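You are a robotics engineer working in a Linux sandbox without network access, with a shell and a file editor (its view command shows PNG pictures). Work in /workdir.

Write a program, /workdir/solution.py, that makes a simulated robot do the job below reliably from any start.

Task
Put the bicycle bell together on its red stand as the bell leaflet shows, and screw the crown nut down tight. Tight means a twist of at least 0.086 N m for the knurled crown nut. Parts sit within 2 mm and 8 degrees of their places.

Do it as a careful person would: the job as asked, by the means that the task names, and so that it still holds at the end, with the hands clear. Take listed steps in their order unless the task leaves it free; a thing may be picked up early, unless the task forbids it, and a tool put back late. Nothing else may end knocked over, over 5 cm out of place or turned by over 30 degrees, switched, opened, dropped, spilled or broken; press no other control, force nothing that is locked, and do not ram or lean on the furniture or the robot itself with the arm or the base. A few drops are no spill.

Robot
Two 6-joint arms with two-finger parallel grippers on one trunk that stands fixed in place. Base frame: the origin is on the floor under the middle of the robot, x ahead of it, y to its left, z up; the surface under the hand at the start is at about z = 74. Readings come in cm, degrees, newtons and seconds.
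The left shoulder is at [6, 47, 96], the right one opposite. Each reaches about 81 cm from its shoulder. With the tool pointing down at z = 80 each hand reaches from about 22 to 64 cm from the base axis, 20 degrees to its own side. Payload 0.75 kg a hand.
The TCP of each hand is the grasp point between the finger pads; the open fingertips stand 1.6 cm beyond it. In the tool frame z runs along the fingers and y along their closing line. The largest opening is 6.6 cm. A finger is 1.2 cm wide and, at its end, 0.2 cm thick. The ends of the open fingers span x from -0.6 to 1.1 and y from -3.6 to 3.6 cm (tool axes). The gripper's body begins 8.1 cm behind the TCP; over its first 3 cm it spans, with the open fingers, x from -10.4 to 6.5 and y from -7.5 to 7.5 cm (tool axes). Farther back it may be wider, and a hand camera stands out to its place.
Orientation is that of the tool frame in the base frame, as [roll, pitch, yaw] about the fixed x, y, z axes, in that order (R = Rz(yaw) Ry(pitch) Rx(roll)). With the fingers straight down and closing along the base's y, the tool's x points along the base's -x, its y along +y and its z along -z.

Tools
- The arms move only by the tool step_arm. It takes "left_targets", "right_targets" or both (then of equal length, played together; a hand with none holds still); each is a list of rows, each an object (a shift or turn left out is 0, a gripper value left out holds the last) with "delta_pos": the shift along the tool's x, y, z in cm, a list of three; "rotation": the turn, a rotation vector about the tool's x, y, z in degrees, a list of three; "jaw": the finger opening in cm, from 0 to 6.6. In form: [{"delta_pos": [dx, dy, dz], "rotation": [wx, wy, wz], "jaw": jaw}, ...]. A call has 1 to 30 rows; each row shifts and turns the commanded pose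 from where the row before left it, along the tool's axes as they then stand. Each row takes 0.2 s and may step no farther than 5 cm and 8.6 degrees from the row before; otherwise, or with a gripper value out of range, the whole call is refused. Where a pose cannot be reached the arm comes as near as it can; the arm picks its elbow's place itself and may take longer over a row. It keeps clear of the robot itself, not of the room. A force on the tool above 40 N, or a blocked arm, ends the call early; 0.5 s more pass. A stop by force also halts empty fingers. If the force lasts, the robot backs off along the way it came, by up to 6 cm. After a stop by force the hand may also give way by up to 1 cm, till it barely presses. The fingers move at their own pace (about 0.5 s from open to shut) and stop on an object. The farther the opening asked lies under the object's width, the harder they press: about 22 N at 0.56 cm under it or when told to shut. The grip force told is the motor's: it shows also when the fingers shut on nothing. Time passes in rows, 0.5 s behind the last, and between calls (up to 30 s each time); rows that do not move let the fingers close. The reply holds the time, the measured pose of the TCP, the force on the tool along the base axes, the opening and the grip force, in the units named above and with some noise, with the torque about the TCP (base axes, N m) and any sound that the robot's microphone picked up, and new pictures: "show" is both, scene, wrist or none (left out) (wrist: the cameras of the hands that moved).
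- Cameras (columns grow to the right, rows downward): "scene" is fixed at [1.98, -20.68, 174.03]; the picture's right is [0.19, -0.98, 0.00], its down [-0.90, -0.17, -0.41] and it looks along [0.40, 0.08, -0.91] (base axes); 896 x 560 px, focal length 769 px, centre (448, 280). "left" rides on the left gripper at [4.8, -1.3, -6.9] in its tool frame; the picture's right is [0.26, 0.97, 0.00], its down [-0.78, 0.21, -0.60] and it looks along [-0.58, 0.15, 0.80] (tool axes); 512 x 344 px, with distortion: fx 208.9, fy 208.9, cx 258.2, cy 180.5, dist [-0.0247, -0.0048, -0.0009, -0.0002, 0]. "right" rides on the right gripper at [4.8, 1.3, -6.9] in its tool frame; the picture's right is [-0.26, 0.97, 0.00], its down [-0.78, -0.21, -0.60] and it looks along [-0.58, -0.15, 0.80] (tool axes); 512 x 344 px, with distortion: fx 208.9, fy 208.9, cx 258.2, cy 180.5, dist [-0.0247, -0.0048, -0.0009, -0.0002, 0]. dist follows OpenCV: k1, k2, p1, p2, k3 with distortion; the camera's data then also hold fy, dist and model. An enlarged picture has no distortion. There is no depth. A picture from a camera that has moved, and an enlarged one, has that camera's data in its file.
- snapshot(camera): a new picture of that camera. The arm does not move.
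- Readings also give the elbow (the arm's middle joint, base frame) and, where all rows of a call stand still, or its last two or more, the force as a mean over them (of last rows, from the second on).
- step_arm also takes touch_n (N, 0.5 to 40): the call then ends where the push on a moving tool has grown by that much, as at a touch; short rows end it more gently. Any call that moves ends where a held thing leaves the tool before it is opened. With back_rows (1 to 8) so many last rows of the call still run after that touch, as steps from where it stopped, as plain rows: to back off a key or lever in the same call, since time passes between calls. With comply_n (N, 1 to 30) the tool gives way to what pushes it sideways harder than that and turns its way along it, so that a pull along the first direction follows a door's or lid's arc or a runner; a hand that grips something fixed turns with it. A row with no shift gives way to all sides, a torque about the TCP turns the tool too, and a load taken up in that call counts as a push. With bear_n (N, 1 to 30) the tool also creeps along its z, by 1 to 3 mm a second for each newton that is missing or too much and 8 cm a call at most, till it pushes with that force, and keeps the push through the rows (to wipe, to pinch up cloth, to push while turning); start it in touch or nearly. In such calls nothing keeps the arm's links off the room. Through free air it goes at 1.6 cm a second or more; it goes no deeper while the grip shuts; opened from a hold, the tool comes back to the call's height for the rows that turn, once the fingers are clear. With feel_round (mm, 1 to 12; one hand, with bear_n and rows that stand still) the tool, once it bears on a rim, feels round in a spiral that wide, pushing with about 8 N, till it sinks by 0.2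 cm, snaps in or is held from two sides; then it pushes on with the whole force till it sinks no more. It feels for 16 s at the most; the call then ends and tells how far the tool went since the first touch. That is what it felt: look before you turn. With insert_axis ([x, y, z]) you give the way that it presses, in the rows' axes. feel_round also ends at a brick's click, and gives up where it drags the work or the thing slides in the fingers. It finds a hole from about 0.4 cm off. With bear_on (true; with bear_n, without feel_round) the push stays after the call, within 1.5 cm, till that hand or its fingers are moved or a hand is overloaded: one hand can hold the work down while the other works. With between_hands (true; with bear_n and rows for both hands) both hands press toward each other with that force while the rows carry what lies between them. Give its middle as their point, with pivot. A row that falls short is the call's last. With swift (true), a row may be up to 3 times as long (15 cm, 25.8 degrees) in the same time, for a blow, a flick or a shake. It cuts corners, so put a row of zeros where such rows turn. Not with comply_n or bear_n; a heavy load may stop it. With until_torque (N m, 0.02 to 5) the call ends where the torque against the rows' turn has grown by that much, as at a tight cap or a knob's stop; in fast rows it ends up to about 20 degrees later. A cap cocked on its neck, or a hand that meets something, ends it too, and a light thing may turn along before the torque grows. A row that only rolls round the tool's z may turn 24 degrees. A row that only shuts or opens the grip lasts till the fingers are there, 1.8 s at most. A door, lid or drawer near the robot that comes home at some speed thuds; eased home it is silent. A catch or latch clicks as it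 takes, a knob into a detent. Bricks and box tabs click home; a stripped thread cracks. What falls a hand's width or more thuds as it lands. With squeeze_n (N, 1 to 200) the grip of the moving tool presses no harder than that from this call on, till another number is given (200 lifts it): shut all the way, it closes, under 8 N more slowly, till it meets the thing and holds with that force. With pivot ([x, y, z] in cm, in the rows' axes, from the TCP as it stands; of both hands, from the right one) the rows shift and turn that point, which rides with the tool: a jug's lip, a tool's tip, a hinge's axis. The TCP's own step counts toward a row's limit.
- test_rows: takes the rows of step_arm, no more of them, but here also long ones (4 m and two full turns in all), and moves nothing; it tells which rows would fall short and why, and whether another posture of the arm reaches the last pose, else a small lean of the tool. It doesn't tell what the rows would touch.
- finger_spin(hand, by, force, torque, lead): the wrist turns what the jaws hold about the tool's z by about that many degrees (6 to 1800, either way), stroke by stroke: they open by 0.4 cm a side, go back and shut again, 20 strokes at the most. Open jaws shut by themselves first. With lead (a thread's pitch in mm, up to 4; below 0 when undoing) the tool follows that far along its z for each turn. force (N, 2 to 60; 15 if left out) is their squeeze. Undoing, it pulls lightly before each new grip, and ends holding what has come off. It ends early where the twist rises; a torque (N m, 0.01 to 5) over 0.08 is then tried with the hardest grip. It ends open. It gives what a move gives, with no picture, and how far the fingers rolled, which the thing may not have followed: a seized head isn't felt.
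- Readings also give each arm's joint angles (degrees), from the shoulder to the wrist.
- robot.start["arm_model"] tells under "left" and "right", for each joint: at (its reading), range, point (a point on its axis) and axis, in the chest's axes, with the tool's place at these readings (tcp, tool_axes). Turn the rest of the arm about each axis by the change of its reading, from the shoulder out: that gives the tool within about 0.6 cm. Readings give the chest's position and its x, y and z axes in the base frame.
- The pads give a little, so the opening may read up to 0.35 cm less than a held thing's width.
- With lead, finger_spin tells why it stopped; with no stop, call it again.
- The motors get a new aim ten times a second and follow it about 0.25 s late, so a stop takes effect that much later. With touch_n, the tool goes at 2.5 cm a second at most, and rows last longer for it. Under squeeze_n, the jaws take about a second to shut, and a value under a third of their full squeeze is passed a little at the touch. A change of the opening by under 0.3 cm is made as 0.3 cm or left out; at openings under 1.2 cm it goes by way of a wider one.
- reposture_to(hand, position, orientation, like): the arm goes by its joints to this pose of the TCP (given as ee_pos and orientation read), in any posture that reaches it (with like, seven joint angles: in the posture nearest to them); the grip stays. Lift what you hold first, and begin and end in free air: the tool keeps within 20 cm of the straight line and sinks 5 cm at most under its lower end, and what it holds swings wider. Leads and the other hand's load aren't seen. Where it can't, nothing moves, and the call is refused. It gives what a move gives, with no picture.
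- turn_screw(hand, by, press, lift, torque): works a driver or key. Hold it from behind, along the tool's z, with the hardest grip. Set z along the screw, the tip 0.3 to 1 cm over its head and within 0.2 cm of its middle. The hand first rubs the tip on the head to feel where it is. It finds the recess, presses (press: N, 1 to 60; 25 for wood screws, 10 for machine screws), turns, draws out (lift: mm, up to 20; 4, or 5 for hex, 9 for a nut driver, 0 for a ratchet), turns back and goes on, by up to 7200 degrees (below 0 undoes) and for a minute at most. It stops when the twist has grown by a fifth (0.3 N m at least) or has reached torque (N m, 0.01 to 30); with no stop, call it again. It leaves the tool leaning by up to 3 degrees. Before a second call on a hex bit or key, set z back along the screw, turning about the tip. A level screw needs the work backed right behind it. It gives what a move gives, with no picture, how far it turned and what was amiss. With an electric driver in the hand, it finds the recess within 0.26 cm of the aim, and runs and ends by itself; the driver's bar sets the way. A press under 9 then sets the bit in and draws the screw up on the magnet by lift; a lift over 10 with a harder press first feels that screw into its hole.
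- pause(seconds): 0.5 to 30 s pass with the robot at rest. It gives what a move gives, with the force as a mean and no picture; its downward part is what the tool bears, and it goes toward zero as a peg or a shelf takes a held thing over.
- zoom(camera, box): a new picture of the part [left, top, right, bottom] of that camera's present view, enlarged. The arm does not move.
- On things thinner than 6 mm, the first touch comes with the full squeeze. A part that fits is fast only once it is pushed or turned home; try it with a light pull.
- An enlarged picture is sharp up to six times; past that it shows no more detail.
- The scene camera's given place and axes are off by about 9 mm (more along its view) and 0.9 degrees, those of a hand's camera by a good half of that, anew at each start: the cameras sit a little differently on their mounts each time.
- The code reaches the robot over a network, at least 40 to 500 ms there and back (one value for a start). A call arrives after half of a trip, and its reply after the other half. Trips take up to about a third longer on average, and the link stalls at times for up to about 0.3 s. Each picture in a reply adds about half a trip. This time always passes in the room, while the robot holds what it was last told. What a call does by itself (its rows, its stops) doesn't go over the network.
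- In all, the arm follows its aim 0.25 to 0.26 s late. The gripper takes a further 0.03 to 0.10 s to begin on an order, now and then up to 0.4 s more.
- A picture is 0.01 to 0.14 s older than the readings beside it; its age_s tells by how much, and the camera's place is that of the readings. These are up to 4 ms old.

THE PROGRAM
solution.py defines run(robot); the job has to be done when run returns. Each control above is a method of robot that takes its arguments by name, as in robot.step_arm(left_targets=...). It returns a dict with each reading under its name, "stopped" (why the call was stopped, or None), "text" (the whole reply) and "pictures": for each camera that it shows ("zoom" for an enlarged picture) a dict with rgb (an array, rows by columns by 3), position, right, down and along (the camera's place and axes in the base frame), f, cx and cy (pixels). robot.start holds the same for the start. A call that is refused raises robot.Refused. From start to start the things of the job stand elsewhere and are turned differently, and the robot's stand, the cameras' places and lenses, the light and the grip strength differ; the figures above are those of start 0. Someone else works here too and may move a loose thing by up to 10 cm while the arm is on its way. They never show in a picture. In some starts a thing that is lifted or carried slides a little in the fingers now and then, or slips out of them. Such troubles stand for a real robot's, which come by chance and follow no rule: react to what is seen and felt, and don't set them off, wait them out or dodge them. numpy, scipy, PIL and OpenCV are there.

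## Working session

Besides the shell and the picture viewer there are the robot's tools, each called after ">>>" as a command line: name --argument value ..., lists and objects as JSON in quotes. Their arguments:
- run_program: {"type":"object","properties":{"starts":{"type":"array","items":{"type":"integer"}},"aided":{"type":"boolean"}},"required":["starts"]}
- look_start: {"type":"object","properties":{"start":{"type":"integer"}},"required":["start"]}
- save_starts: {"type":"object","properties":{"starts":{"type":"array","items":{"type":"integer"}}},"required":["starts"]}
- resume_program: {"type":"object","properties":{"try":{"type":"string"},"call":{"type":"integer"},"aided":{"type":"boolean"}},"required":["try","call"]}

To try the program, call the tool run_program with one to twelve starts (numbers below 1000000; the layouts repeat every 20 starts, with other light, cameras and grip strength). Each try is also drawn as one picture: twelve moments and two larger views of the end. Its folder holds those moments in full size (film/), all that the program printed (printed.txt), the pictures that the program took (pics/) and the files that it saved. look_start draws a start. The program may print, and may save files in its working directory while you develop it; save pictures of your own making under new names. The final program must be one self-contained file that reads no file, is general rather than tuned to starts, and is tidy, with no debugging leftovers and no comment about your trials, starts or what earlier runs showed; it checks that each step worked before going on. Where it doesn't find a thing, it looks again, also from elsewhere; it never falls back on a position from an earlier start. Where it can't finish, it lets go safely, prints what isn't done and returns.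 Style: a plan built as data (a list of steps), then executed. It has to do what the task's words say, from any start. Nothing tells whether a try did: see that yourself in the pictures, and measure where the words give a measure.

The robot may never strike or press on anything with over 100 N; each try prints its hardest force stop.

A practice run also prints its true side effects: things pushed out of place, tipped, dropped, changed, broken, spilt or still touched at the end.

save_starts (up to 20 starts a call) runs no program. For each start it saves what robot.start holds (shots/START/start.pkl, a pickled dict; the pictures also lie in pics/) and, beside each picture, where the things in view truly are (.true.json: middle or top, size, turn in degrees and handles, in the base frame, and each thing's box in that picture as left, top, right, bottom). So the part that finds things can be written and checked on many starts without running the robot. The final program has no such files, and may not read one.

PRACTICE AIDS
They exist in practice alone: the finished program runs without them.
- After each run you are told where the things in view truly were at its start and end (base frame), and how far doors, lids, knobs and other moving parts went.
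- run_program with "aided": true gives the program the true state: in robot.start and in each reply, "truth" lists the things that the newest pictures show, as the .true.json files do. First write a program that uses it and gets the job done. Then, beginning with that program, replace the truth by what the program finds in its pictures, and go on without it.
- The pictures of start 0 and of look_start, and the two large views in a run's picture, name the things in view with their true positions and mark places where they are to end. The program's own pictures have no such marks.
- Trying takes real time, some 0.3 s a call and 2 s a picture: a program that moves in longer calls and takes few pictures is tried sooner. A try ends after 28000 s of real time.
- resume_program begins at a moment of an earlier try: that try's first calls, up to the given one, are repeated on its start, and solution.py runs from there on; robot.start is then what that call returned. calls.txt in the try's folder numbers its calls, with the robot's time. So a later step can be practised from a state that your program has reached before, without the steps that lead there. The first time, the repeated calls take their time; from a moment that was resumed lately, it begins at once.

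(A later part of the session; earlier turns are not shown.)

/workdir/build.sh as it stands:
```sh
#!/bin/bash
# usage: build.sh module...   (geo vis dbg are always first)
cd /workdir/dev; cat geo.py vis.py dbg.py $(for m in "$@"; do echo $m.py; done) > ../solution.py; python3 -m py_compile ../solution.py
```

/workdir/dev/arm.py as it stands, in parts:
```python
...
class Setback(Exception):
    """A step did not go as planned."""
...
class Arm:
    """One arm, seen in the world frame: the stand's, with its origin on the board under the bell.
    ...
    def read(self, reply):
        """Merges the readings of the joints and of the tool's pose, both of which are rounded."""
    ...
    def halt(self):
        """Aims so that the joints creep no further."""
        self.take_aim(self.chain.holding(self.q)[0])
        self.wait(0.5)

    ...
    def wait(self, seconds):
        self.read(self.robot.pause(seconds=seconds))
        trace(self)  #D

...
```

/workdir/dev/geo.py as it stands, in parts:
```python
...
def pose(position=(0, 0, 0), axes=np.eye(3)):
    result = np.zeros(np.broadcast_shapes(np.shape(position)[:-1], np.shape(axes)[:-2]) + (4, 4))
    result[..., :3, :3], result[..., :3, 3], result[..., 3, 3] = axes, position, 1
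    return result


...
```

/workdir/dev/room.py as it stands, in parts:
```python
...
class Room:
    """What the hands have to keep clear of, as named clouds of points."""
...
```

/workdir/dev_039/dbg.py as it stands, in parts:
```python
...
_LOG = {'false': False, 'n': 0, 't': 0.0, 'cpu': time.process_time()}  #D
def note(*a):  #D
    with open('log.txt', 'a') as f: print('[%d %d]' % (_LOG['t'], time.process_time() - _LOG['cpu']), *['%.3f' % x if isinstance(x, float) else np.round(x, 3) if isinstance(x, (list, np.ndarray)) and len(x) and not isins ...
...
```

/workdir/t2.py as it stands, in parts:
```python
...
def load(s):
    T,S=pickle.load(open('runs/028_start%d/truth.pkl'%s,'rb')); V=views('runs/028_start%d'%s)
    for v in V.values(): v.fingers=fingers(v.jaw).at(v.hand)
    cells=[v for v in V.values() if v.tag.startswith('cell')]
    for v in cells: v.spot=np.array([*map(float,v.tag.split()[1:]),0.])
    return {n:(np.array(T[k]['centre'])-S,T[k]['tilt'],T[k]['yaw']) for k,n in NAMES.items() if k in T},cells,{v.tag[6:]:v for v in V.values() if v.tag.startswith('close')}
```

>>> resume_program --try "041_start829" --call 1090 --aided true

```text
start 829: the program ran to its end; ended at 1983 s after 106 calls; force stops 0; side effects: none; picture: runs/042_start829/film.png
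truly, at the start (base frame, cm): thumb lever middle [41.9, 15.3, 75.6], turned 164.0 degrees; return spring middle [29.2, -6.6, 74.3], turned 100.0 degrees; white gear middle [35.5, 7.5, 75.9], turned -90.0 degrees; brass pinion middle [35.5, 15.0, 76.0], turned -90.0 degrees; green rotor middle [43.5, 8.5, 76.2], turned -90.0 degrees; striker ring middle [43.8, 16.0, 75.9], turned -90.0 degrees; striker ring middle [50.6, 16.0, 75.9], turned -90.0 degrees; chrome dome middle [44.3, -16.4, 76.0], turned -107.0 degrees; knurled crown nut middle [28.8, -13.2, 74.6], turned 167.0 degrees; bell stand middle [44.0, -4.0, 79.7], turned -90.0 degrees; bell board middle [43.0, -4.0, 75.1], turned -90.0 degrees; folded orange t-shirt middle [72.5, 24.2, 77.1], turned -89.0 degrees; bell leaflet middle [70.0, -31.5, 87.3], turned -90.0 degrees
truly, at the end (base frame, cm): thumb lever middle [41.5, -5.3, 81.8], turned -90.0 degrees; return spring middle [43.9, -5.7, 81.7], turned -179.0 degrees; white gear middle [43.9, -2.5, 81.6], turned -74.0 degrees; brass pinion middle [35.5, 15.0, 76.0], turned -90.0 degrees; green rotor middle [43.5, 8.5, 76.2], turned -90.0 degrees; striker ring middle [43.8, 16.0, 75.9], turned -90.0 degrees; striker ring middle [50.6, 16.0, 75.9], turned -90.0 degrees; chrome dome middle [49.7, -17.7, 76.0], turned -107.0 degrees; knurled crown nut middle [28.8, -13.2, 74.6], turned 167.0 degrees; cage nut middle [54.0, -56.5, 76.1], turned -90.0 degrees; cage nut middle [54.0, -63.0, 76.1], turned -90.0 degrees; dust shield middle [60.5, -56.5, 75.9], turned -90.0 degrees; worn pulley middle [55.0, -70.5, 76.1], turned -90.0 degrees; dust shield middle [60.5, -63.0, 75.9], turned -90.0 degrees
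```

```bash
cd /workdir; cut -c1-210 runs/042_start829/log.txt; cat runs/042_start829/printed.txt
```

```text
[0 0] ===== gear
[1815 7] EXAMINE gear merits [0.686 0.667] score 0.732 [-2.708 -0.199  2.38 ] tilt 0 yaw -168 low 1.98 sights 0.75 | 19.7 t0 z1.98, 19.4 t0 z1.98, 19.3 t0 z1.98, 18.9 t0 z1.98, 18.8 t0 z1.98,
[1815 7]       truth white gear [-2.7 -0.2  2.4] yaw -5.000 tilt 0
[1815 9] way gear seat 3.322 left tilt 0 [-0.1  1.5]
[1842 10] pick gear left q [-66.  41.  82.  41.  36. 107.] w 1.870 tool z [-0.494  0.318 -0.809] y [0.541 0.841 0.   ]
[1842 10] look gear 0.79/0.80 n278 [ 0.045  0.014  0.033 -0.108 -0.197  0.195]
[1848 10] look gear 0.71/0.73 n286 [-0.029  0.017  0.005 -0.042 -0.046 -0.045]
[1853 10]    settled 2 slides left 2 aims 0 s 3 [ 0.046  0.013  0.005  0.034 -0.054 -0.132]
[1857 10] gripped gear 1.640 8.800 [ 0.131 -0.002  0.041 -0.129  0.152 -0.418]
[1863 10] held gear 0.75/0.75 n271 [ 0.181  0.026  0.023  0.023  0.67  -0.623] jaw 1.640
[1863 10] way gear seat 1.960 left tilt 0 [-0.1  1.5]
[1884 12] drift 0.72/0.72 n523 [-0.013  0.002  0.044 -0.183  0.09  -0.084]
[1884 12] held gear 0.73/0.73 n267 [ 0.     0.001 -0.001 -0.196 -0.057 -0.08 ] jaw 1.640
[1884 12] hover q [ -44.   44.   71.  -38.   42. -110.] oblique 12 release 0.200 1.149 moved 0.005
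[1915 12]    settled 16 slides left 3 aims 4 s 28 [ 0.006 -0.007 -0.002  0.178  0.296 -0.005]
[1915 13] drift 0.68/0.68 n554 [-0.008  0.001  0.049 -0.189  0.111 -0.084]
[1915 13] held gear 0.72/0.72 n268 [ 0.     0.005 -0.004  0.063 -0.029  0.073] jaw 1.640
[1915 13] above [-0.015  0.01   0.001]
[1950 13]    settled 18 slides left 0 aims 4 s 32 [ 0.005  0.017 -0.03   0.238  0.182  0.181]
[1950 14] drift 0.65/0.66 n536 [-0.035 -0.01   0.031 -0.186  0.088 -0.078]
[1950 14] held gear 0.73/0.73 n270 [ 0.001  0.    -0.002 -0.15   0.048 -0.051] jaw 1.640
[1950 14] engaged [ 0.021 -0.007  0.049]
[1955 14]    settled 1 slides left 1 aims 0 s 1 [-0.018  0.043 -0.022 -0.023  0.258 -0.127]
[1956 14] released 2.440 [-0.059 -0.001 -0.136 -0.007  0.208  0.017]
[1964 15] drift 0.60/0.59 n546 [-0.048 -0.038  0.079 -0.288  0.011 -0.131]
[1964 15] look gear 0.74/0.78 n272 [-0.013  0.007  0.028 -5.776  2.849 -0.136]
[1964 15] INSPECT gear [-0.033 -0.034  0.031 -5.783  2.837 -0.123]
[1964 15]       truth white gear [-0.1  1.5  6.7] yaw -74.000 tilt 7
```

```bash
cd /workdir && for f in runs/03[3-8]_*/log.txt runs/04*/log.txt; do awk -v f=${f:5:12} '/gripped/{g=$1} /left the tool|shifted in the fingers/{print f, "gripped", g, "prev:", substr(p,1,50), "| now:", substr($0,1,90)} {p=$0}' $f; done | cut -c1-200; grep -h "DROPPED" -A6 runs/03[3-8]_*/log.txt runs/04*/log.txt | grep "DROPPED\|truth" | cut -c1-110
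```

```text
035_start504 gripped [501 prev: [506 75] way lever seat 7.081 right tilt 0 [-1.7 - | now: [517 75] SETBACK fit the lever stopped in row 28 (right hand): the held thing left the too
035_start505 gripped [1975 prev: [1975 155] gripped first ring 1.120 12.100 [ 0.048 | now: [1979 155] SETBACK fit the first ring stopped in row 1 (left hand): the held thing left th
035_start514 gripped [1045 prev: [1045 127] gripped first ring 1.220 9.300 [ 0.047  | now: [1049 127] SETBACK fit the first ring stopped in row 8 (left hand): the held thing left th
037_start605 gripped [602 prev: [606 55] way gear seat 2.318 left tilt 0 [-0.1  1. | now: [614 55] SETBACK fit the gear stopped in row 22 (left hand): the held thing left the tool;
037_start609 gripped [687 prev: [687 69] gripped spring 2.600 8.300 [-0.032  0.063 | now: [692 69] SETBACK fit the spring stopped in row 5 (right hand): the held thing left the too
037_start609 gripped [882 prev: [882 92] gripped spring 2.580 8.100 [ 0.012  0.073 | now: [887 92] SETBACK fit the spring stopped in row 7 (left hand): the held thing left the tool
037_start611 gripped [1369 prev: [1374 124] way dome seat 0.579 right tilt 0 [0. 0. | now: [1380 124] SETBACK fit the dome stopped in row 9 (right hand): the held thing left the too
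037_start614 gripped [461 prev: [466 47] held lever 0.20/0.22 n91 [-0.027 -0.017 - | now: [466 47] SETBACK fit the lever the lever has shifted in the fingers
037_start614 gripped [549 prev: [554 52] held lever 0.20/0.25 n108 d0.07 [-0.019   | now: [554 52] SETBACK fit the lever the lever has shifted in the fingers
037_start614 gripped [630 prev: [635 56] held lever 0.22/0.27 n121 d0.07 [-0.025 - | now: [635 56] SETBACK fit the lever the lever has shifted in the fingers
037_start614 gripped [714 prev: [719 62] held lever 0.21/0.26 n107 d0.10 [-0.007   | now: [719 62] SETBACK fit the lever the lever has shifted in the fingers
037_start614 gripped [797 prev: [802 67] held lever 0.20/0.27 n106 d0.11 [ 0.003 - | now: [802 67] SETBACK fit the lever the lever has shifted in the fingers
037_start614 gripped [870 prev: [876 72] held lever 0.21/0.25 n108 [ 0.034  0.002  | now: [876 72] SETBACK fit the lever the lever has shifted in the fingers
037_start614 gripped [954 prev: [959 80] held lever 0.19/0.24 n108 d0.06 [ 0.017 - | now: [959 80] SETBACK fit the lever the lever has shifted in the fingers
037_start614 gripped [1042 prev: [1047 89] held lever 0.23/0.27 n112 [ 0.001  0.026 | now: [1047 89] SETBACK fit the lever the lever has shifted in the fingers
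038_start709 gripped [607 prev: [624 87] held spring 0.21/0.21 n93 [-0.    -0.005  | now: [624 87] SETBACK fit the spring the spring has shifted in the fingers
038_start709 gripped [709 prev: [713 97] way spring rest 13.086 right tilt 72 [-11 | now: [720 97] SETBACK fit the spring stopped in row 13 (right hand): the held thing left the to
038_start714 gripped [1532 prev: [1537 159] way nut rest 12.323 right tilt 72 [-9.0 | now: [1544 160] SETBACK start the nut stopped in row 12 (right hand): the held thing left the t
041_start814 gripped [808 prev: [814 74] way gear seat 1.299 right tilt 0 [-0.1  1 | now: [821 74] SETBACK fit the gear stopped in row 11 (right hand): the held thing left the tool
041_start814 gripped [2419 prev: [2424 179] way nut rest 7.335 left tilt 36 [-9.067 | now: [2435 179] SETBACK start the nut stopped in row 30 (left hand): the held thing left the to
041_start829 gripped [1380 prev: [1385 170] way gear seat 0.849 right tilt 0 [-0.1  | now: [1398 170] SETBACK fit the gear stopped in row 14 (right hand): the held thing left the to
041_start829 gripped [1653 prev: [1658 196] way gear seat 0.870 right tilt 0 [-0.1  | now: [1681 196] SETBACK fit the gear stopped in row 30 (right hand): the held thing left the to
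[519 75] DROPPED [-2.426 -1.774  1.98 ]
[539 82]       truth thumb lever [-8.4 -8.7  1.3] yaw 45.000 tilt 90
[670 95]       truth thumb lever [-8.4 -8.7  1.3] yaw 45.000 tilt 90
[1981 155] DROPPED [ 0.183 19.946  0.   ]
[2001 160]       truth striker ring [-0.3 20.1  1. ] yaw -84.000 tilt 0
[2001 160]       truth striker ring [ 6.5 20.1  1. ] yaw -90.000 tilt 0
[1051 127] DROPPED [-0.088 20.066  0.   ]
[1067 132]       truth striker ring [-0.2 20.   1. ] yaw -90.000 tilt 0
[1067 132]       truth striker ring [ 6.6 20.   1. ] yaw -90.000 tilt 0
[615 55] DROPPED [-3.561  4.815  1.98 ]
[629 61]       truth white gear [0.3 9.1 0.4] yaw 105.000 tilt 0
[692 68]       truth white gear [0.3 9.1 0.4] yaw 105.000 tilt 0
[694 69] DROPPED [-14.709  -2.493  -0.9  ]
[715 72]       truth return spring [-15.1  -2.1  -0.6] yaw 96.000 tilt 106
[752 76]       truth return spring [-15.1  -2.1  -0.6] yaw 96.000 tilt 106
[1381 124] DROPPED [  5.02  -10.501   0.   ]
[1400 132]       truth chrome dome [  6.7 -12.4   1.1] yaw 29.000 tilt 0
[1444 143]       truth chrome dome [  6.7 -12.4   1.1] yaw 29.000 tilt 0
[722 97] DROPPED [-10.605   2.583   0.   ]
[1545 160] DROPPED [ 9.233 -5.644  0.   ]
[824 74] DROPPED [-7.691  6.712  0.   ]
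[839 80]       truth white gear [-2.3  9.6  0.4] yaw -38.000 tilt 180
[888 88]       truth white gear [-2.3  9.6  0.4] yaw -38.000 tilt 180
[2439 179] DROPPED [-10.853   4.625   0.   ]
[2465 184]       truth knurled crown nut [-11.    2.    0.7] yaw 27.000 tilt 147
[2465 184]       truth cage nut [ 10.  -52.5   1.2] yaw -90.000 tilt 0
[2465 184]       truth cage nut [ 10.  -59.    1.2] yaw -90.000 tilt 0
[1401 170] DROPPED [-5.759  4.503  0.   ]
[1419 176]       truth white gear [-5.9  7.6  0.4] yaw -106.000 tilt 180
[1503 185]       truth white gear [-5.9  7.6  0.4] yaw -106.000 tilt 180
[1684 196] DROPPED [-0.619  1.02   6.21 ]
[1696 205]       truth white gear [-2.7 -0.2  2.4] yaw -5.000 tilt 0
[1790 216]       truth white gear [-2.7 -0.2  2.4] yaw -5.000 tilt 0
```

```bash
cd /workdir && cat > dev/stress.py <<'E'
# practice-only harness: lets parts fall during a carry, to exercise the recovery
_send, _go, _DROPS = Arm.send, Room.go, {}
_R = np.random.default_rng(int(time.time()))
CHANCE = 0.5
def go(self, arm, goal, jaw=None):
    _LOG['carry'] = True
    try: _go(self, arm, goal, jaw)
    finally: _LOG['carry'] = False
def send(self, aims, jaw=None, **options):
    if self.load and _LOG.get('carry') and len(aims) > 14 and self.load.name not in _DROPS:
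        _DROPS[self.load.name] = 1
        if _R.random() < CHANCE:
            k = int(_R.integers(5, len(aims) - 3)); aims = aims[:k + 3]
            rows = self.rows(aims); rows[k]['jaw'] = float(min(self.width + 0.7, 6.6))
            for first in range(0, len(rows), 30):
                self.read(self.robot.step_arm(**{f'{self.hand}_targets': rows[first:first + 30]}))
                if self.reply['stopped']: break
            self.aim = self.q; self.halt(); _send(self, [self.aim] * 3, 0); self.wait(1.0)
            note('FORCED', self.load.name, self.pose[:3, 3])
            raise Setback('forced drop')
    _send(self, aims, jaw, **options)
Arm.send, Room.go = send, go
E
./build.sh arm kit find room cal bench job stress
```

```text
(no output)
```

>>> run_program --starts '[1000,1001,1003,1005,1006,1009,1010,1012,1014,1016,1017,1018]' --aided true

```text
start 1000: the program ran to its end; ended at 14864 s after 7191 calls; force stops 0; side effects: none; picture: runs/043_start1000/film.png
truly, at the start (base frame, cm): thumb lever middle [50.6, -33.3, 74.7], turned 52.0 degrees; return spring middle [45.7, -14.9, 75.2], turned -15.0 degrees; white gear middle [35.5, 7.5, 75.9], turned -90.0 degrees; brass pinion middle [35.5, 15.0, 76.0], turned -90.0 degrees; green rotor middle [43.5, 8.5, 76.2], turned -90.0 degrees; striker ring middle [43.8, 16.0, 75.9], turned -90.0 degrees; striker ring middle [50.6, 16.0, 75.9], turned -90.0 degrees; chrome dome middle [53.1, 0.6, 76.0], turned -5.0 degrees; knurled crown nut middle [51.4, 9.5, 75.5], turned -136.0 degrees; bell stand middle [44.0, -4.0, 79.7], turned -90.0 degrees; bell board middle [43.0, -4.0, 75.1], turned -90.0 degrees
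truly, at the end (base frame, cm): thumb lever middle [41.5, -5.3, 81.8], turned -90.0 degrees; return spring middle [44.0, -5.7, 81.7], turned 0.0 degrees; white gear middle [44.0, -2.5, 81.6], turned 42.0 degrees; green rotor middle [44.1, -4.0, 82.5], turned -91.0 degrees; striker ring middle [44.1, -5.5, 82.5], turned 158.0 degrees; chrome dome middle [31.4, -1.0, 76.0], turned 116.0 degrees; knurled crown nut middle [51.4, 9.5, 75.5], turned -136.0 degrees; cage nut middle [54.0, -56.5, 76.1], turned -90.0 degrees; cage nut middle [54.0, -63.0, 76.1], turned -90.0 degrees; dust shield middle [60.5, -56.5, 75.9], turned -90.0 degrees; worn pulley middle [55.0, -70.5, 76.1], turned -90.0 degrees; dust shield middle [60.5, -63.0, 75.9], turned -90.0 degrees
Setback (fit the lever): forced drop
Setback (fit the gear): forced drop
Setback (fit the dome): forced drop
Setback (fit the dome): the dome does not come to lie upright
Setback (fit the dome): the dome does not come to lie upright
Setback (fit the dome): the dome does not come to lie upright
Setback (fit the dome): the dome does not come to lie upright
Setback (fit the dome): the dome does not come to lie upright
Setback (fit the dome): the dome does not come to lie upright
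Setback (fit the dome): the dome does not come to lie upright
Setback (fit the dome): the dome does not come to lie upright
Setback (fit the dome): the dome does not come to lie upright
Setback (fit the dome): the dome does not come to lie upright
Setback (fit the dome): stopped in row 28 (left hand): the held thing left the tool; the commanded pose 
Setback (fit the dome): the dome does not come to lie upright
Setback (fit the dome): the dome does not come to lie upright
Setback (fit the dome): the dome does not come to lie upright
Setback (fit the dome): the dome does not come to lie upright
Setback (fit the dome): the dome does not come to lie upright
Setback (fit the dome): the dome does not come to lie upright
Setback (fit the dome): the dome does not come to lie upright
Setback (fit the dome): the dome does not come to lie upright
Not done: fit the dome, start the nut, screw the nut down tight

start 1001: the program ran to its end; ended at 3431 s after 2157 calls; force stops 0; side effects: none; picture: runs/043_start1001/film.png
truly, at the start (base frame, cm): thumb lever middle [33.0, -8.2, 75.6], turned 31.0 degrees; return spring middle [33.9, 8.1, 75.2], turned -58.0 degrees; white gear middle [35.5, 12.5, 75.9], turned -90.0 degrees; brass pinion middle [35.5, 20.0, 76.0], turned -90.0 degrees; green rotor middle [43.5, 13.5, 76.2], turned -90.0 degrees; striker ring middle [43.8, 21.0, 75.9], turned -90.0 degrees; striker ring middle [50.6, 21.0, 75.9], turned -90.0 degrees; chrome dome middle [44.9, -13.0, 76.0], turned 166.0 degrees; knurled crown nut middle [34.7, -16.4, 75.5], turned -27.0 degrees; bell stand middle [44.0, 1.0, 79.7], turned -90.0 degrees; bell board middle [43.0, 1.0, 75.1], turned -90.0 degrees; bell leaflet middle [70.0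, -26.5, 87.3], turned -90.0 degrees
truly, at the end (base frame, cm): thumb lever middle [41.4, -0.2, 81.8], turned -88.0 degrees; chrome dome middle [43.9, 1.1, 82.7], turned 88.0 degrees; knurled crown nut middle [43.8, 1.1, 84.4], turned -178.0 degrees; cage nut middle [54.0, -51.5, 76.1], turned -90.0 degrees; cage nut middle [54.0, -58.0, 76.1], turned -90.0 degrees; worn pulley middle [55.0, -65.5, 76.1], turned -90.0 degrees; dust shield middle [60.5, -51.5, 75.9], turned -90.0 degrees; dust shield middle [60.5, -58.0, 75.9], turned -90.0 degrees
Setback (fit the lever): forced drop
Setback (fit the spring): forced drop
Setback (fit the gear): forced drop
Setback (fit the rotor): forced drop
Setback (fit the first ring): forced drop
Setback (fit the dome): stopped in row 7 (right hand): the held thing left the tool; the commanded pose 
Setback (start the nut): forced drop
The bell is put together and its nut is tight.

start 1003: the program ran to its end; ended at 2184 s after 1285 calls; force stops 0; side effects: none; picture: runs/043_start1003/film.png
truly, at the start (base frame, cm): thumb lever middle [48.8, 6.9, 75.6], turned 120.0 degrees; return spring middle [26.8, 6.9, 75.2], turned -1.0 degrees; white gear middle [30.5, 17.5, 75.9], turned -90.0 degrees; brass pinion middle [30.5, 25.0, 76.0], turned -90.0 degrees; green rotor middle [38.5, 18.5, 76.2], turned -90.0 degrees; striker ring middle [38.8, 26.0, 75.9], turned -90.0 degrees; striker ring middle [45.6, 26.0, 75.9], turned -90.0 degrees; chrome dome middle [38.6, -17.7, 76.0], turned -110.0 degrees; knurled crown nut middle [31.1, 0.7, 75.5], turned 13.0 degrees; bell stand middle [39.0, 6.0, 79.7], turned -90.0 degrees; bell board middle [38.0, 6.0, 75.1], turned -90.0 degrees;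 bell leaflet middle [65.0, -21.5, 87.3], turned -90.0 degrees; folded orange t-shirt middle [67.4, 34.2, 77.1], turned -89.0 degrees; orange t-shirt middle [68.7, 11.6, 76.6], its own corners (two of the hem, then the upper outer ends) [[66.4, 17.1, 74.6], [71.1, 14.5, 74.2], [65.3, 10.6, 74.1], [83.3, 11.7, 74.7]], the middle of its top edge [72.5, 7.6, 74.2], 20% lying open; folded orange t-shirt middle [68.0, 34.9, 75.0], turned -91.0 degrees
truly, at the end (base frame, cm): thumb lever middle [36.6, 4.8, 81.8], turned -89.0 degrees; return spring middle [29.1, 9.3, 75.2], turned -4.0 degrees; white gear middle [30.6, 17.6, 75.9], turned -90.0 degrees; brass pinion middle [30.6, 25.1, 76.0], turned -90.0 degrees; green rotor middle [38.6, 18.6, 76.2], turned -90.0 degrees; striker ring middle [38.9, 26.1, 75.9], turned -90.0 degrees; striker ring middle [45.7, 26.1, 75.9], turned -90.0 degrees; chrome dome middle [38.7, -17.6, 76.0], turned -110.0 degrees; knurled crown nut middle [31.2, 0.8, 75.5], turned 13.0 degrees; cage nut middle [49.0, -46.5, 76.1], turned -90.0 degrees; cage nut middle [49.0, -53.0, 76.1], turned -90.0 degrees; worn pulley middle [50.0, -60.5, 76.1], turned -90.0 degrees; dust shield middle [55.5, -46.5, 75.9], turned -90.0 degrees; dust shield middle [55.5, -53.0, 75.9], turned -90.0 degrees; pulley middle [50.5, -69.0, 76.1], turned -90.0 degrees; dust shield middle [62.0, -46.5, 75.9], turned -90.0 degrees
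Setback (fit the lever): forced drop
Setback (fit the spring): forced drop
Setback (fit the spring): the fingers missed the spring
Setback (fit the spring): the fingers missed the spring
Setback (fit the spring): the fingers missed the spring
Setback (fit the spring): the fingers missed the spring
Setback (fit the spring): the fingers missed the spring
Setback (fit the spring): the fingers missed the spring
Setback (fit the spring): the fingers missed the spring
Setback (fit the spring): the fingers missed the spring
Setback (fit the spring): the fingers missed the spring
Setback (fit the spring): the fingers missed the spring
Setback (fit the spring): the fingers missed the spring
Setback (fit the spring): the fingers missed the spring
Setback (fit the spring): the fingers missed the spring
Setback (fit the spring): the fingers missed the spring
Setback (fit the spring): the fingers missed the spring
Setback (fit the spring): the fingers missed the spring
Setback (fit the spring): the fingers missed the spring
Setback (fit the spring): the fingers missed the spring
Setback (fit the spring): the fingers missed the spring
Not done: fit the spring, check the lever, fit the gear, fit the pinion, check the lever again, fit the rotor, fit the first ring, check the rotor, fit the second ring, check the rotor again, check the lever once more, fit the dome, start the nut, screw the nut down tight

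start 1005: the program ran to its end; ended at 4894 s after 2991 calls; force stops 0; side effects: none; picture: runs/043_start1005/film.png
truly, at the start (base frame, cm): thumb lever middle [39.5, -28.3, 74.7], turned 163.0 degrees; return spring middle [35.1, -11.7, 75.2], turned 140.0 degrees; white gear middle [40.5, 12.5, 75.9], turned -90.0 degrees; brass pinion middle [40.5, 20.0, 76.0], turned -90.0 degrees; green rotor middle [48.5, 13.5, 76.2], turned -90.0 degrees; striker ring middle [48.8, 21.0, 75.9], turned -90.0 degrees; striker ring middle [55.6, 21.0, 75.9], turned -90.0 degrees; chrome dome middle [59.5, -10.1, 76.0], turned 110.0 degrees; knurled crown nut middle [40.1, -5.8, 75.5], turned -83.0 degrees; bell stand middle [49.0, 1.0, 79.7], turned -90.0 degrees; bell board middle [48.0, 1.0, 75.1], turned -90.0 degrees
truly, at the end (base frame, cm): thumb lever middle [46.4, -0.3, 81.8], turned -88.0 degrees; chrome dome middle [48.9, 1.1, 82.7], turned -36.0 degrees; knurled crown nut middle [48.9, 1.1, 84.4], turned 57.0 degrees; cage nut middle [59.0, -51.5, 76.1], turned -90.0 degrees; cage nut middle [59.0, -58.0, 76.1], turned -90.0 degrees; worn pulley middle [60.0, -65.5, 76.1], turned -90.0 degrees
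Setback (fit the lever): the lever lies badly in the fingers
Setback (fit the lever): forced drop
Setback (fit the lever): the lever lies badly in the fingers
Setback (fit the gear): forced drop
Setback (fit the gear): the gear has shifted in the fingers
Setback (fit the dome): forced drop
Setback (fit the dome): the dome was not found
Setback (fit the dome): the dome was not found
Setback (fit the dome): the dome was not found
The bell is put together and its nut is tight.

start 1006: the program ran to its end; ended at 3482 s after 1934 calls; force stops 0; side effects: none; picture: runs/043_start1006/film.png
truly, at the start (base frame, cm): thumb lever middle [36.1, -10.0, 75.6], turned 171.0 degrees; return spring middle [36.6, 14.6, 75.2], turned -149.0 degrees; white gear middle [40.5, 17.5, 75.9], turned -90.0 degrees; brass pinion middle [40.5, 25.0, 76.0], turned -90.0 degrees; green rotor middle [48.5, 18.5, 76.2], turned -90.0 degrees; striker ring middle [48.8, 26.0, 75.9], turned -90.0 degrees; striker ring middle [55.6, 26.0, 75.9], turned -90.0 degrees; chrome dome middle [55.3, -26.7, 75.1], turned 36.0 degrees; knurled crown nut middle [49.2, -12.9, 75.5], turned 58.0 degrees; bell stand middle [49.0, 6.0, 79.7], turned -90.0 degrees; bell board middle [48.0, 6.0, 75.1], turned -90.0 degrees
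truly, at the end (base frame, cm): chrome dome middle [49.0, 6.0, 82.7], turned -38.0 degrees; knurled crown nut middle [64.3, 2.0, 74.8], turned -11.0 degrees; cage nut middle [59.0, -46.5, 76.1], turned -90.0 degrees; cage nut middle [59.0, -53.0, 76.1], turned -90.0 degrees; worn pulley middle [60.0, -60.5, 76.1], turned -90.0 degrees
Setback (fit the spring): forced drop
Setback (fit the rotor): forced drop
Setback (fit the second ring): forced drop
Setback (fit the dome): forced drop
Setback (screw the nut down tight): the nut is not on its thread
Setback (screw the nut down tight): there is no way to move the nut
Setback (screw the nut down tight): there is no way to move the nut
Setback (screw the nut down tight): there is no way to move the nut
Setback (screw the nut down tight): there is no way to move the nut
Setback (screw the nut down tight): there is no way to move the nut
Setback (screw the nut down tight): there is no way to move the nut
Setback (screw the nut down tight): there is no way to move the nut
Setback (screw the nut down tight): there is no way to move the nut
Setback (screw the nut down tight): there is no way to move the nut
Setback (screw the nut down tight): there is no way to move the nut
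Setback (screw the nut down tight): there is no way to move the nut
Setback (screw the nut down tight): there is no way to move the nut
Setback (screw the nut down tight): there is no way to move the nut
Setback (screw the nut down tight): there is no way to move the nut
Setback (screw the nut down tight): there is no way to move the nut
Setback (screw the nut down tight): there is no way to move the nut
Setback (screw the nut down tight): there is no way to move the nut
Setback (screw the nut down tight): there is no way to move the nut
Setback (screw the nut down tight): there is no way to move the nut
Not done: screw the nut down tight

start 1009: the program ran to its end; ended at 2870 s after 1725 calls; force stops 0; side effects: none; picture: runs/043_start1009/film.png
truly, at the start (base frame, cm): thumb lever middle [41.9, 15.3, 75.6], turned 164.0 degrees; return spring middle [29.2, -6.6, 74.3], turned 100.0 degrees; white gear middle [35.5, 7.5, 75.9], turned -90.0 degrees; brass pinion middle [35.5, 15.0, 76.0], turned -90.0 degrees; green rotor middle [43.5, 8.5, 76.2], turned -90.0 degrees; striker ring middle [43.8, 16.0, 75.9], turned -90.0 degrees; striker ring middle [50.6, 16.0, 75.9], turned -90.0 degrees; chrome dome middle [44.3, -16.4, 76.0], turned -107.0 degrees; knurled crown nut middle [28.8, -13.2, 74.6], turned 167.0 degrees; bell stand middle [44.0, -4.0, 79.7], turned -90.0 degrees; bell board middle [43.0, -4.0, 75.1], turned -90.0 degrees
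truly, at the end (base frame, cm): thumb lever middle [41.4, -5.4, 81.8], turned -92.0 degrees; return spring middle [43.7, -5.8, 81.6], turned 1.0 degrees; white gear middle [43.8, -2.6, 81.6], turned -157.0 degrees; brass pinion middle [43.9, -4.1, 81.7], turned 40.0 degrees; green rotor middle [43.9, -4.2, 82.5], turned -91.0 degrees; striker ring middle [43.9, -2.7, 82.6], turned -23.0 degrees; chrome dome middle [43.9, -4.1, 82.7], turned 103.0 degrees; knurled crown nut middle [43.9, -4.1, 84.4], turned -127.0 degrees; cage nut middle [54.0, -56.5, 76.1], turned -90.0 degrees; cage nut middle [54.0, -63.0, 76.1], turned -90.0 degrees; dust shield middle [60.5, -56.5, 75.9], turned -90.0 degrees; worn pulley middle [55.0, -70.5, 76.1], turned -90.0 degrees; dust shield middle [60.5, -63.0, 75.9], turned -90.0 degrees
Setback (fit the lever): forced drop
Setback (fit the spring): forced drop
Setback (fit the gear): forced drop
Setback (fit the rotor): forced drop
Setback (fit the first ring): forced drop
Setback (start the nut): forced drop
Setback (start the nut): stopped in row 9 (right hand): the held thing left the tool; the commanded pose 
The bell is put together and its nut is tight.

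start 1010: the program ran to its end; ended at 2281 s after 1282 calls; force stops 0; side effects: none; picture: runs/043_start1010/film.png
truly, at the start (base frame, cm): thumb lever middle [41.2, -15.7, 75.6], turned -109.0 degrees; return spring middle [31.0, -6.1, 75.2], turned 13.0 degrees; white gear middle [35.5, 7.5, 75.9], turned -90.0 degrees; brass pinion middle [35.5, 15.0, 76.0], turned -90.0 degrees; green rotor middle [43.5, 8.5, 76.2], turned -90.0 degrees; striker ring middle [43.8, 16.0, 75.9], turned -90.0 degrees; striker ring middle [50.6, 16.0, 75.9], turned -90.0 degrees; chrome dome middle [31.7, -34.1, 75.1], turned -58.0 degrees; knurled crown nut middle [35.9, -19.0, 76.4], turned -169.0 degrees; bell stand middle [44.0, -4.0, 79.7], turned -90.0 degrees; bell board middle [43.0, -4.0, 75.1], turned -90.0 degrees
truly, at the end (base frame, cm): thumb lever middle [41.4, -5.5, 81.8], turned -90.0 degrees; return spring middle [43.8, -5.8, 81.7], turned 2.0 degrees; white gear middle [43.8, -2.7, 81.5], turned -57.0 degrees; brass pinion middle [43.9, -4.2, 81.7], turned 16.0 degrees; green rotor middle [43.8, -4.2, 82.5], turned -92.0 degrees; striker ring middle [43.8, -2.7, 82.5], turned -46.0 degrees; striker ring middle [43.8, -5.7, 82.5], turned 155.0 degrees; chrome dome middle [43.9, -4.1, 82.7], turned 157.0 degrees; knurled crown nut middle [43.9, -4.2, 84.4], turned 36.0 degrees; cage nut middle [54.0, -56.5, 76.1], turned -90.0 degrees; cage nut middle [54.0, -63.0, 76.1], turned -90.0 degrees; dust shield middle [60.5, -56.5, 75.9], turned -90.0 degrees; worn pulley middle [55.0, -70.5, 76.1], turned -90.0 degrees; dust shield middle [60.5, -63.0, 75.9], turned -90.0 degrees
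Setback (fit the lever): forced drop
The bell is put together and its nut is tight.

start 1012: the program ran to its end; ended at 2761 s after 1749 calls; force stops 0; side effects: none; picture: runs/043_start1012/film.png
truly, at the start (base frame, cm): thumb lever middle [33.2, -21.3, 75.2], turned -121.0 degrees; return spring middle [32.7, -10.2, 75.2], turned 137.0 degrees; white gear middle [35.5, 17.5, 75.9], turned -90.0 degrees; brass pinion middle [35.5, 25.0, 76.0], turned -90.0 degrees; green rotor middle [43.5, 18.5, 76.2], turned -90.0 degrees; striker ring middle [43.8, 26.0, 75.9], turned -90.0 degrees; striker ring middle [50.6, 26.0, 75.9], turned -90.0 degrees; chrome dome middle [52.2, 20.0, 76.0], turned -71.0 degrees; knurled crown nut middle [42.1, -11.1, 75.5], turned 121.0 degrees; bell stand middle [44.0, 6.0, 79.7], turned -90.0 degrees; bell board middle [43.0, 6.0, 75.1], turned -90.0 degrees; bell leaflet middle [70.0, -21.5, 87.3], turned -90.0 degrees
truly, at the end (base frame, cm): thumb lever middle [41.5, 4.7, 81.8], turned -90.0 degrees; chrome dome middle [43.9, 6.1, 82.7], turned -89.0 degrees; knurled crown nut middle [44.0, 6.1, 84.4], turned 16.0 degrees; cage nut middle [54.0, -46.5, 76.1], turned -90.0 degrees; cage nut middle [54.0, -53.0, 76.1], turned -90.0 degrees; worn pulley middle [55.0, -60.5, 76.1], turned -90.0 degrees; dust shield middle [60.5, -46.5, 75.9], turned -90.0 degrees; dust shield middle [60.5, -53.0, 75.9], turned -90.0 degrees; pulley middle [55.5, -69.0, 76.1], turned -90.0 degrees
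Setback (fit the spring): forced drop
Setback (fit the spring): stopped in row 7 (right hand): the held thing left the tool; the commanded pose 
Setback (fit the pinion): forced drop
Setback (fit the rotor): forced drop
Setback (fit the second ring): forced drop
The bell is put together and its nut is tight.

start 1014: the program ran to its end; ended at 2766 s after 1695 calls; force stops 0; side effects: none; picture: runs/043_start1014/film.png
truly, at the start (base frame, cm): thumb lever middle [29.9, -3.8, 75.6], turned 77.0 degrees; return spring middle [35.7, -37.2, 74.3], turned -97.0 degrees; white gear middle [30.5, 2.5, 75.9], turned -90.0 degrees; brass pinion middle [30.5, 10.0, 76.0], turned -90.0 degrees; green rotor middle [38.5, 3.5, 76.2], turned -90.0 degrees; striker ring middle [38.8, 11.0, 75.9], turned -90.0 degrees; striker ring middle [45.6, 11.0, 75.9], turned -90.0 degrees; chrome dome middle [45.0, -34.3, 76.0], turned -135.0 degrees; knurled crown nut middle [52.7, -12.0, 74.8], turned -85.0 degrees; bell stand middle [39.0, -9.0, 79.7], turned -90.0 degrees; bell board middle [38.0, -9.0, 75.1], turned -90.0 degrees; folded orange t-shirt middle [67.5, 19.2, 77.1], turned -89.0 degrees
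truly, at the end (base frame, cm): thumb lever middle [36.5, -10.3, 81.8], turned -89.0 degrees; return spring middle [38.9, -10.7, 81.7], turned 1.0 degrees; white gear middle [38.9, -7.5, 81.6], turned -107.0 degrees; brass pinion middle [39.0, -9.0, 81.7], turned 38.0 degrees; green rotor middle [27.3, -4.6, 75.5], turned 54.0 degrees; chrome dome middle [45.0, -34.3, 76.0], turned -135.0 degrees; cage nut middle [49.0, -61.5, 76.1], turned -90.0 degrees; dust shield middle [55.5, -61.5, 75.9], turned -90.0 degrees; bell leaflet middle [65.0, -36.5, 87.3], turned -90.0 degrees; dust shield middle [55.5, -68.0, 75.9], turned -90.0 degrees; dust shield middle [62.0, -61.5, 75.9], turned -90.0 degrees
Setback (fit the spring): forced drop
Setback (fit the pinion): forced drop
Setback (fit the rotor): forced drop
Setback (fit the rotor): the rotor does not come to lie upright
Setback (fit the rotor): the rotor does not come to lie upright
Setback (fit the rotor): there is no way to move the rotor
Setback (fit the rotor): there is no way to move the rotor
Setback (fit the rotor): there is no way to move the rotor
Setback (fit the rotor): there is no way to move the rotor
Setback (fit the rotor): there is no way to move the rotor
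Setback (fit the rotor): there is no way to move the rotor
Setback (fit the rotor): there is no way to move the rotor
Setback (fit the rotor): there is no way to move the rotor
Setback (fit the rotor): there is no way to move the rotor
Setback (fit the rotor): there is no way to move the rotor
Setback (fit the rotor): there is no way to move the rotor
Setback (fit the rotor): there is no way to move the rotor
Setback (fit the rotor): there is no way to move the rotor
Setback (fit the rotor): there is no way to move the rotor
Setback (fit the rotor): there is no way to move the rotor
Setback (fit the rotor): there is no way to move the rotor
Setback (fit the rotor): there is no way to move the rotor
Not done: fit the rotor, fit the first ring, check the rotor, fit the second ring, check the rotor again, check the lever once more, fit the dome, start the nut, screw the nut down tight

start 1016: the program ran to its end; ended at 1766 s after 1002 calls; force stops 0; side effects: none; picture: runs/043_start1016/film.png
truly, at the start (base frame, cm): thumb lever middle [43.5, -25.6, 75.5], turned -2.0 degrees; return spring middle [52.3, -26.1, 74.3], turned -144.0 degrees; white gear middle [40.5, 12.5, 75.9], turned -90.0 degrees; brass pinion middle [40.5, 20.0, 76.0], turned -90.0 degrees; green rotor middle [48.5, 13.5, 76.2], turned -90.0 degrees; striker ring middle [48.8, 21.0, 75.9], turned -90.0 degrees; chrome dome middle [36.1, 6.0, 76.0], turned -169.0 degrees; knurled crown nut middle [36.8, -16.9, 75.5], turned -153.0 degrees; bell stand middle [49.0, 1.0, 79.7], turned -90.0 degrees; bell board middle [48.0, 1.0, 75.1], turned -90.0 degrees
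truly, at the end (base frame, cm): thumb lever middle [46.5, -0.3, 81.8], turned -89.0 degrees; return spring middle [53.2, 0.8, 77.2], turned 82.0 degrees; brass pinion middle [40.5, 20.0, 76.0], turned -90.0 degrees; green rotor middle [48.5, 13.5, 76.2], turned -90.0 degrees; chrome dome middle [36.1, 6.0, 76.0], turned -169.0 degrees; knurled crown nut middle [36.8, -16.9, 75.5], turned -153.0 degrees; cage nut middle [59.0, -51.5, 76.1], turned -90.0 degrees; cage nut middle [59.0, -58.0, 76.1], turned -90.0 degrees; worn pulley middle [60.0, -65.5, 76.1], turned -90.0 degrees
Setback (fit the lever): forced drop
Setback (fit the lever): the lever lies badly in the fingers
Setback (fit the spring): forced drop
Setback (fit the spring): there is no way to move the spring
Setback (fit the spring): the spring is not where it was expected
Setback (fit the spring): there is no way to move the spring
Setback (fit the spring): there is no way to move the spring
Setback (fit the spring): there is no way to move the spring
Setback (fit the spring): there is no way to move the spring
Setback (fit the spring): there is no way to move the spring
Setback (fit the spring): there is no way to move the spring
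Setback (fit the spring): there is no way to move the spring
Setback (fit the spring): there is no way to move the spring
Setback (fit the spring): there is no way to move the spring
Setback (fit the spring): there is no way to move the spring
Setback (fit the spring): there is no way to move the spring
Setback (fit the spring): there is no way to move the spring
Setback (fit the spring): there is no way to move the spring
Setback (fit the spring): there is no way to move the spring
Setback (fit the spring): there is no way to move the spring
Setback (fit the spring): there is no way to move the spring
Setback (fit the spring): there is no way to move the spring
Not done: fit the spring, check the lever, fit the gear, fit the pinion, check the lever again, fit the rotor, fit the first ring, check the rotor, fit the second ring, check the rotor again, check the lever once more, fit the dome, start the nut, screw the nut down tight

start 1017: the program ran to its end; ended at 1921 s after 990 calls; force stops 0; side effects: none; picture: runs/043_start1017/film.png
truly, at the start (base frame, cm): thumb lever middle [47.0, -18.4, 74.5], turned 36.0 degrees; return spring middle [37.7, 1.1, 75.2], turned -159.0 degrees; white gear middle [35.5, 22.5, 75.9], turned -90.0 degrees; brass pinion middle [35.5, 30.0, 76.0], turned -90.0 degrees; green rotor middle [43.5, 23.5, 76.2], turned -90.0 degrees; striker ring middle [43.8, 31.0, 75.9], turned -90.0 degrees; striker ring middle [50.6, 31.0, 75.9], turned -90.0 degrees; chrome dome middle [33.1, 7.4, 76.0], turned -59.0 degrees; knurled crown nut middle [52.5, 11.4, 75.5], turned -52.0 degrees; bell stand middle [44.0, 11.0, 79.7], turned -90.0 degrees; bell board middle [43.0, 11.0, 75.1], turned -90.0 degrees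; bell leaflet middle [70.0, -16.5, 87.3], turned -90.0 degrees
truly, at the end (base frame, cm): thumb lever middle [41.5, 9.7, 81.8], turned -90.0 degrees; return spring middle [39.1, 13.1, 75.2], turned -90.0 degrees; white gear middle [35.5, 22.5, 75.9], turned -90.0 degrees; brass pinion middle [35.5, 30.0, 76.0], turned -90.0 degrees; green rotor middle [43.5, 23.5, 76.2], turned -90.0 degrees; striker ring middle [43.8, 31.0, 75.9], turned -90.0 degrees; striker ring middle [50.6, 31.0, 75.9], turned -90.0 degrees; chrome dome middle [33.1, 7.4, 76.0], turned -59.0 degrees; knurled crown nut middle [52.5, 11.4, 75.5], turned -52.0 degrees; cage nut middle [54.0, -48.0, 76.1], turned -90.0 degrees; cage nut middle [54.0, -41.5, 76.1], turned -90.0 degrees; worn pulley middle [55.0, -55.5, 76.1], turned -90.0 degrees; pulley middle [55.5, -64.0, 76.1], turned -90.0 degrees; dust shield middle [60.5, -48.0, 75.9], turned -90.0 degrees; dust shield middle [60.5, -41.5, 75.9], turned -90.0 degrees; pulley middle [55.5, -72.0, 76.1], turned -90.0 degrees
Setback (fit the spring): forced drop
Setback (fit the spring): stopped in row 3 (left hand): the held thing left the tool; the commanded pose i
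Setback (fit the spring): there is no way to move the spring
Setback (fit the spring): there is no way to move the spring
Setback (fit the spring): there is no way to move the spring
Setback (fit the spring): there is no way to move the spring
Setback (fit the spring): there is no way to move the spring
Setback (fit the spring): there is no way to move the spring
Setback (fit the spring): there is no way to move the spring
Setback (fit the spring): there is no way to move the spring
Setback (fit the spring): there is no way to move the spring
Setback (fit the spring): there is no way to move the spring
Setback (fit the spring): there is no way to move the spring
Setback (fit the spring): there is no way to move the spring
Setback (fit the spring): there is no way to move the spring
Setback (fit the spring): there is no way to move the spring
Setback (fit the spring): there is no way to move the spring
Setback (fit the spring): there is no way to move the spring
Setback (fit the spring): there is no way to move the spring
Setback (fit the spring): there is no way to move the spring
Not done: fit the spring, check the lever, fit the gear, fit the pinion, check the lever again, fit the rotor, fit the first ring, check the rotor, fit the second ring, check the rotor again, check the lever once more, fit the dome, start the nut, screw the nut down tight

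start 1018: the program ran to its end; ended at 3389 s after 2163 calls; force stops 0; side effects: none; picture: runs/043_start1018/film.png
truly, at the start (base frame, cm): thumb lever middle [51.2, -30.6, 75.6], turned -171.0 degrees; return spring middle [46.6, -10.7, 75.2], turned 149.0 degrees; white gear middle [30.5, 2.5, 75.9], turned -90.0 degrees; brass pinion middle [30.5, 10.0, 76.0], turned -90.0 degrees; green rotor middle [38.5, 3.5, 76.2], turned -90.0 degrees; striker ring middle [38.8, 11.0, 75.9], turned -90.0 degrees; striker ring middle [45.6, 11.0, 75.9], turned -90.0 degrees; chrome dome middle [27.7, -3.8, 76.0], turned 98.0 degrees; knurled crown nut middle [50.2, -6.7, 75.5], turned -42.0 degrees; bell stand middle [39.0, -9.0, 79.7], turned -90.0 degrees; bell board middle [38.0, -9.0, 75.1], turned -90.0 degrees
truly, at the end (base frame, cm): thumb lever middle [36.4, -10.4, 81.8], turned -89.0 degrees; white gear middle [38.8, -7.6, 81.5], turned -107.0 degrees; green rotor middle [38.9, -9.0, 82.5], turned 90.0 degrees; striker ring middle [39.0, -7.5, 82.5], turned -66.0 degrees; chrome dome middle [38.9, -9.1, 82.7], turned 120.0 degrees; knurled crown nut middle [38.9, -9.1, 84.4], turned -144.0 degrees; cage nut middle [49.0, -61.5, 76.1], turned -90.0 degrees; cage nut middle [49.0, -68.0, 76.1], turned -90.0 degrees; dust shield middle [55.5, -61.5, 75.9], turned -90.0 degrees; bell leaflet middle [65.1, -36.5, 87.3], turned -90.0 degrees; dust shield middle [55.5, -68.0, 75.9], turned -90.0 degrees; dust shield middle [62.0, -61.5, 75.9], turned -90.0 degrees
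Setback (fit the spring): forced drop
Setback (fit the rotor): forced drop
Setback (fit the second ring): forced drop
Setback (fit the dome): forced drop
The bell is put together and its nut is tight.
```

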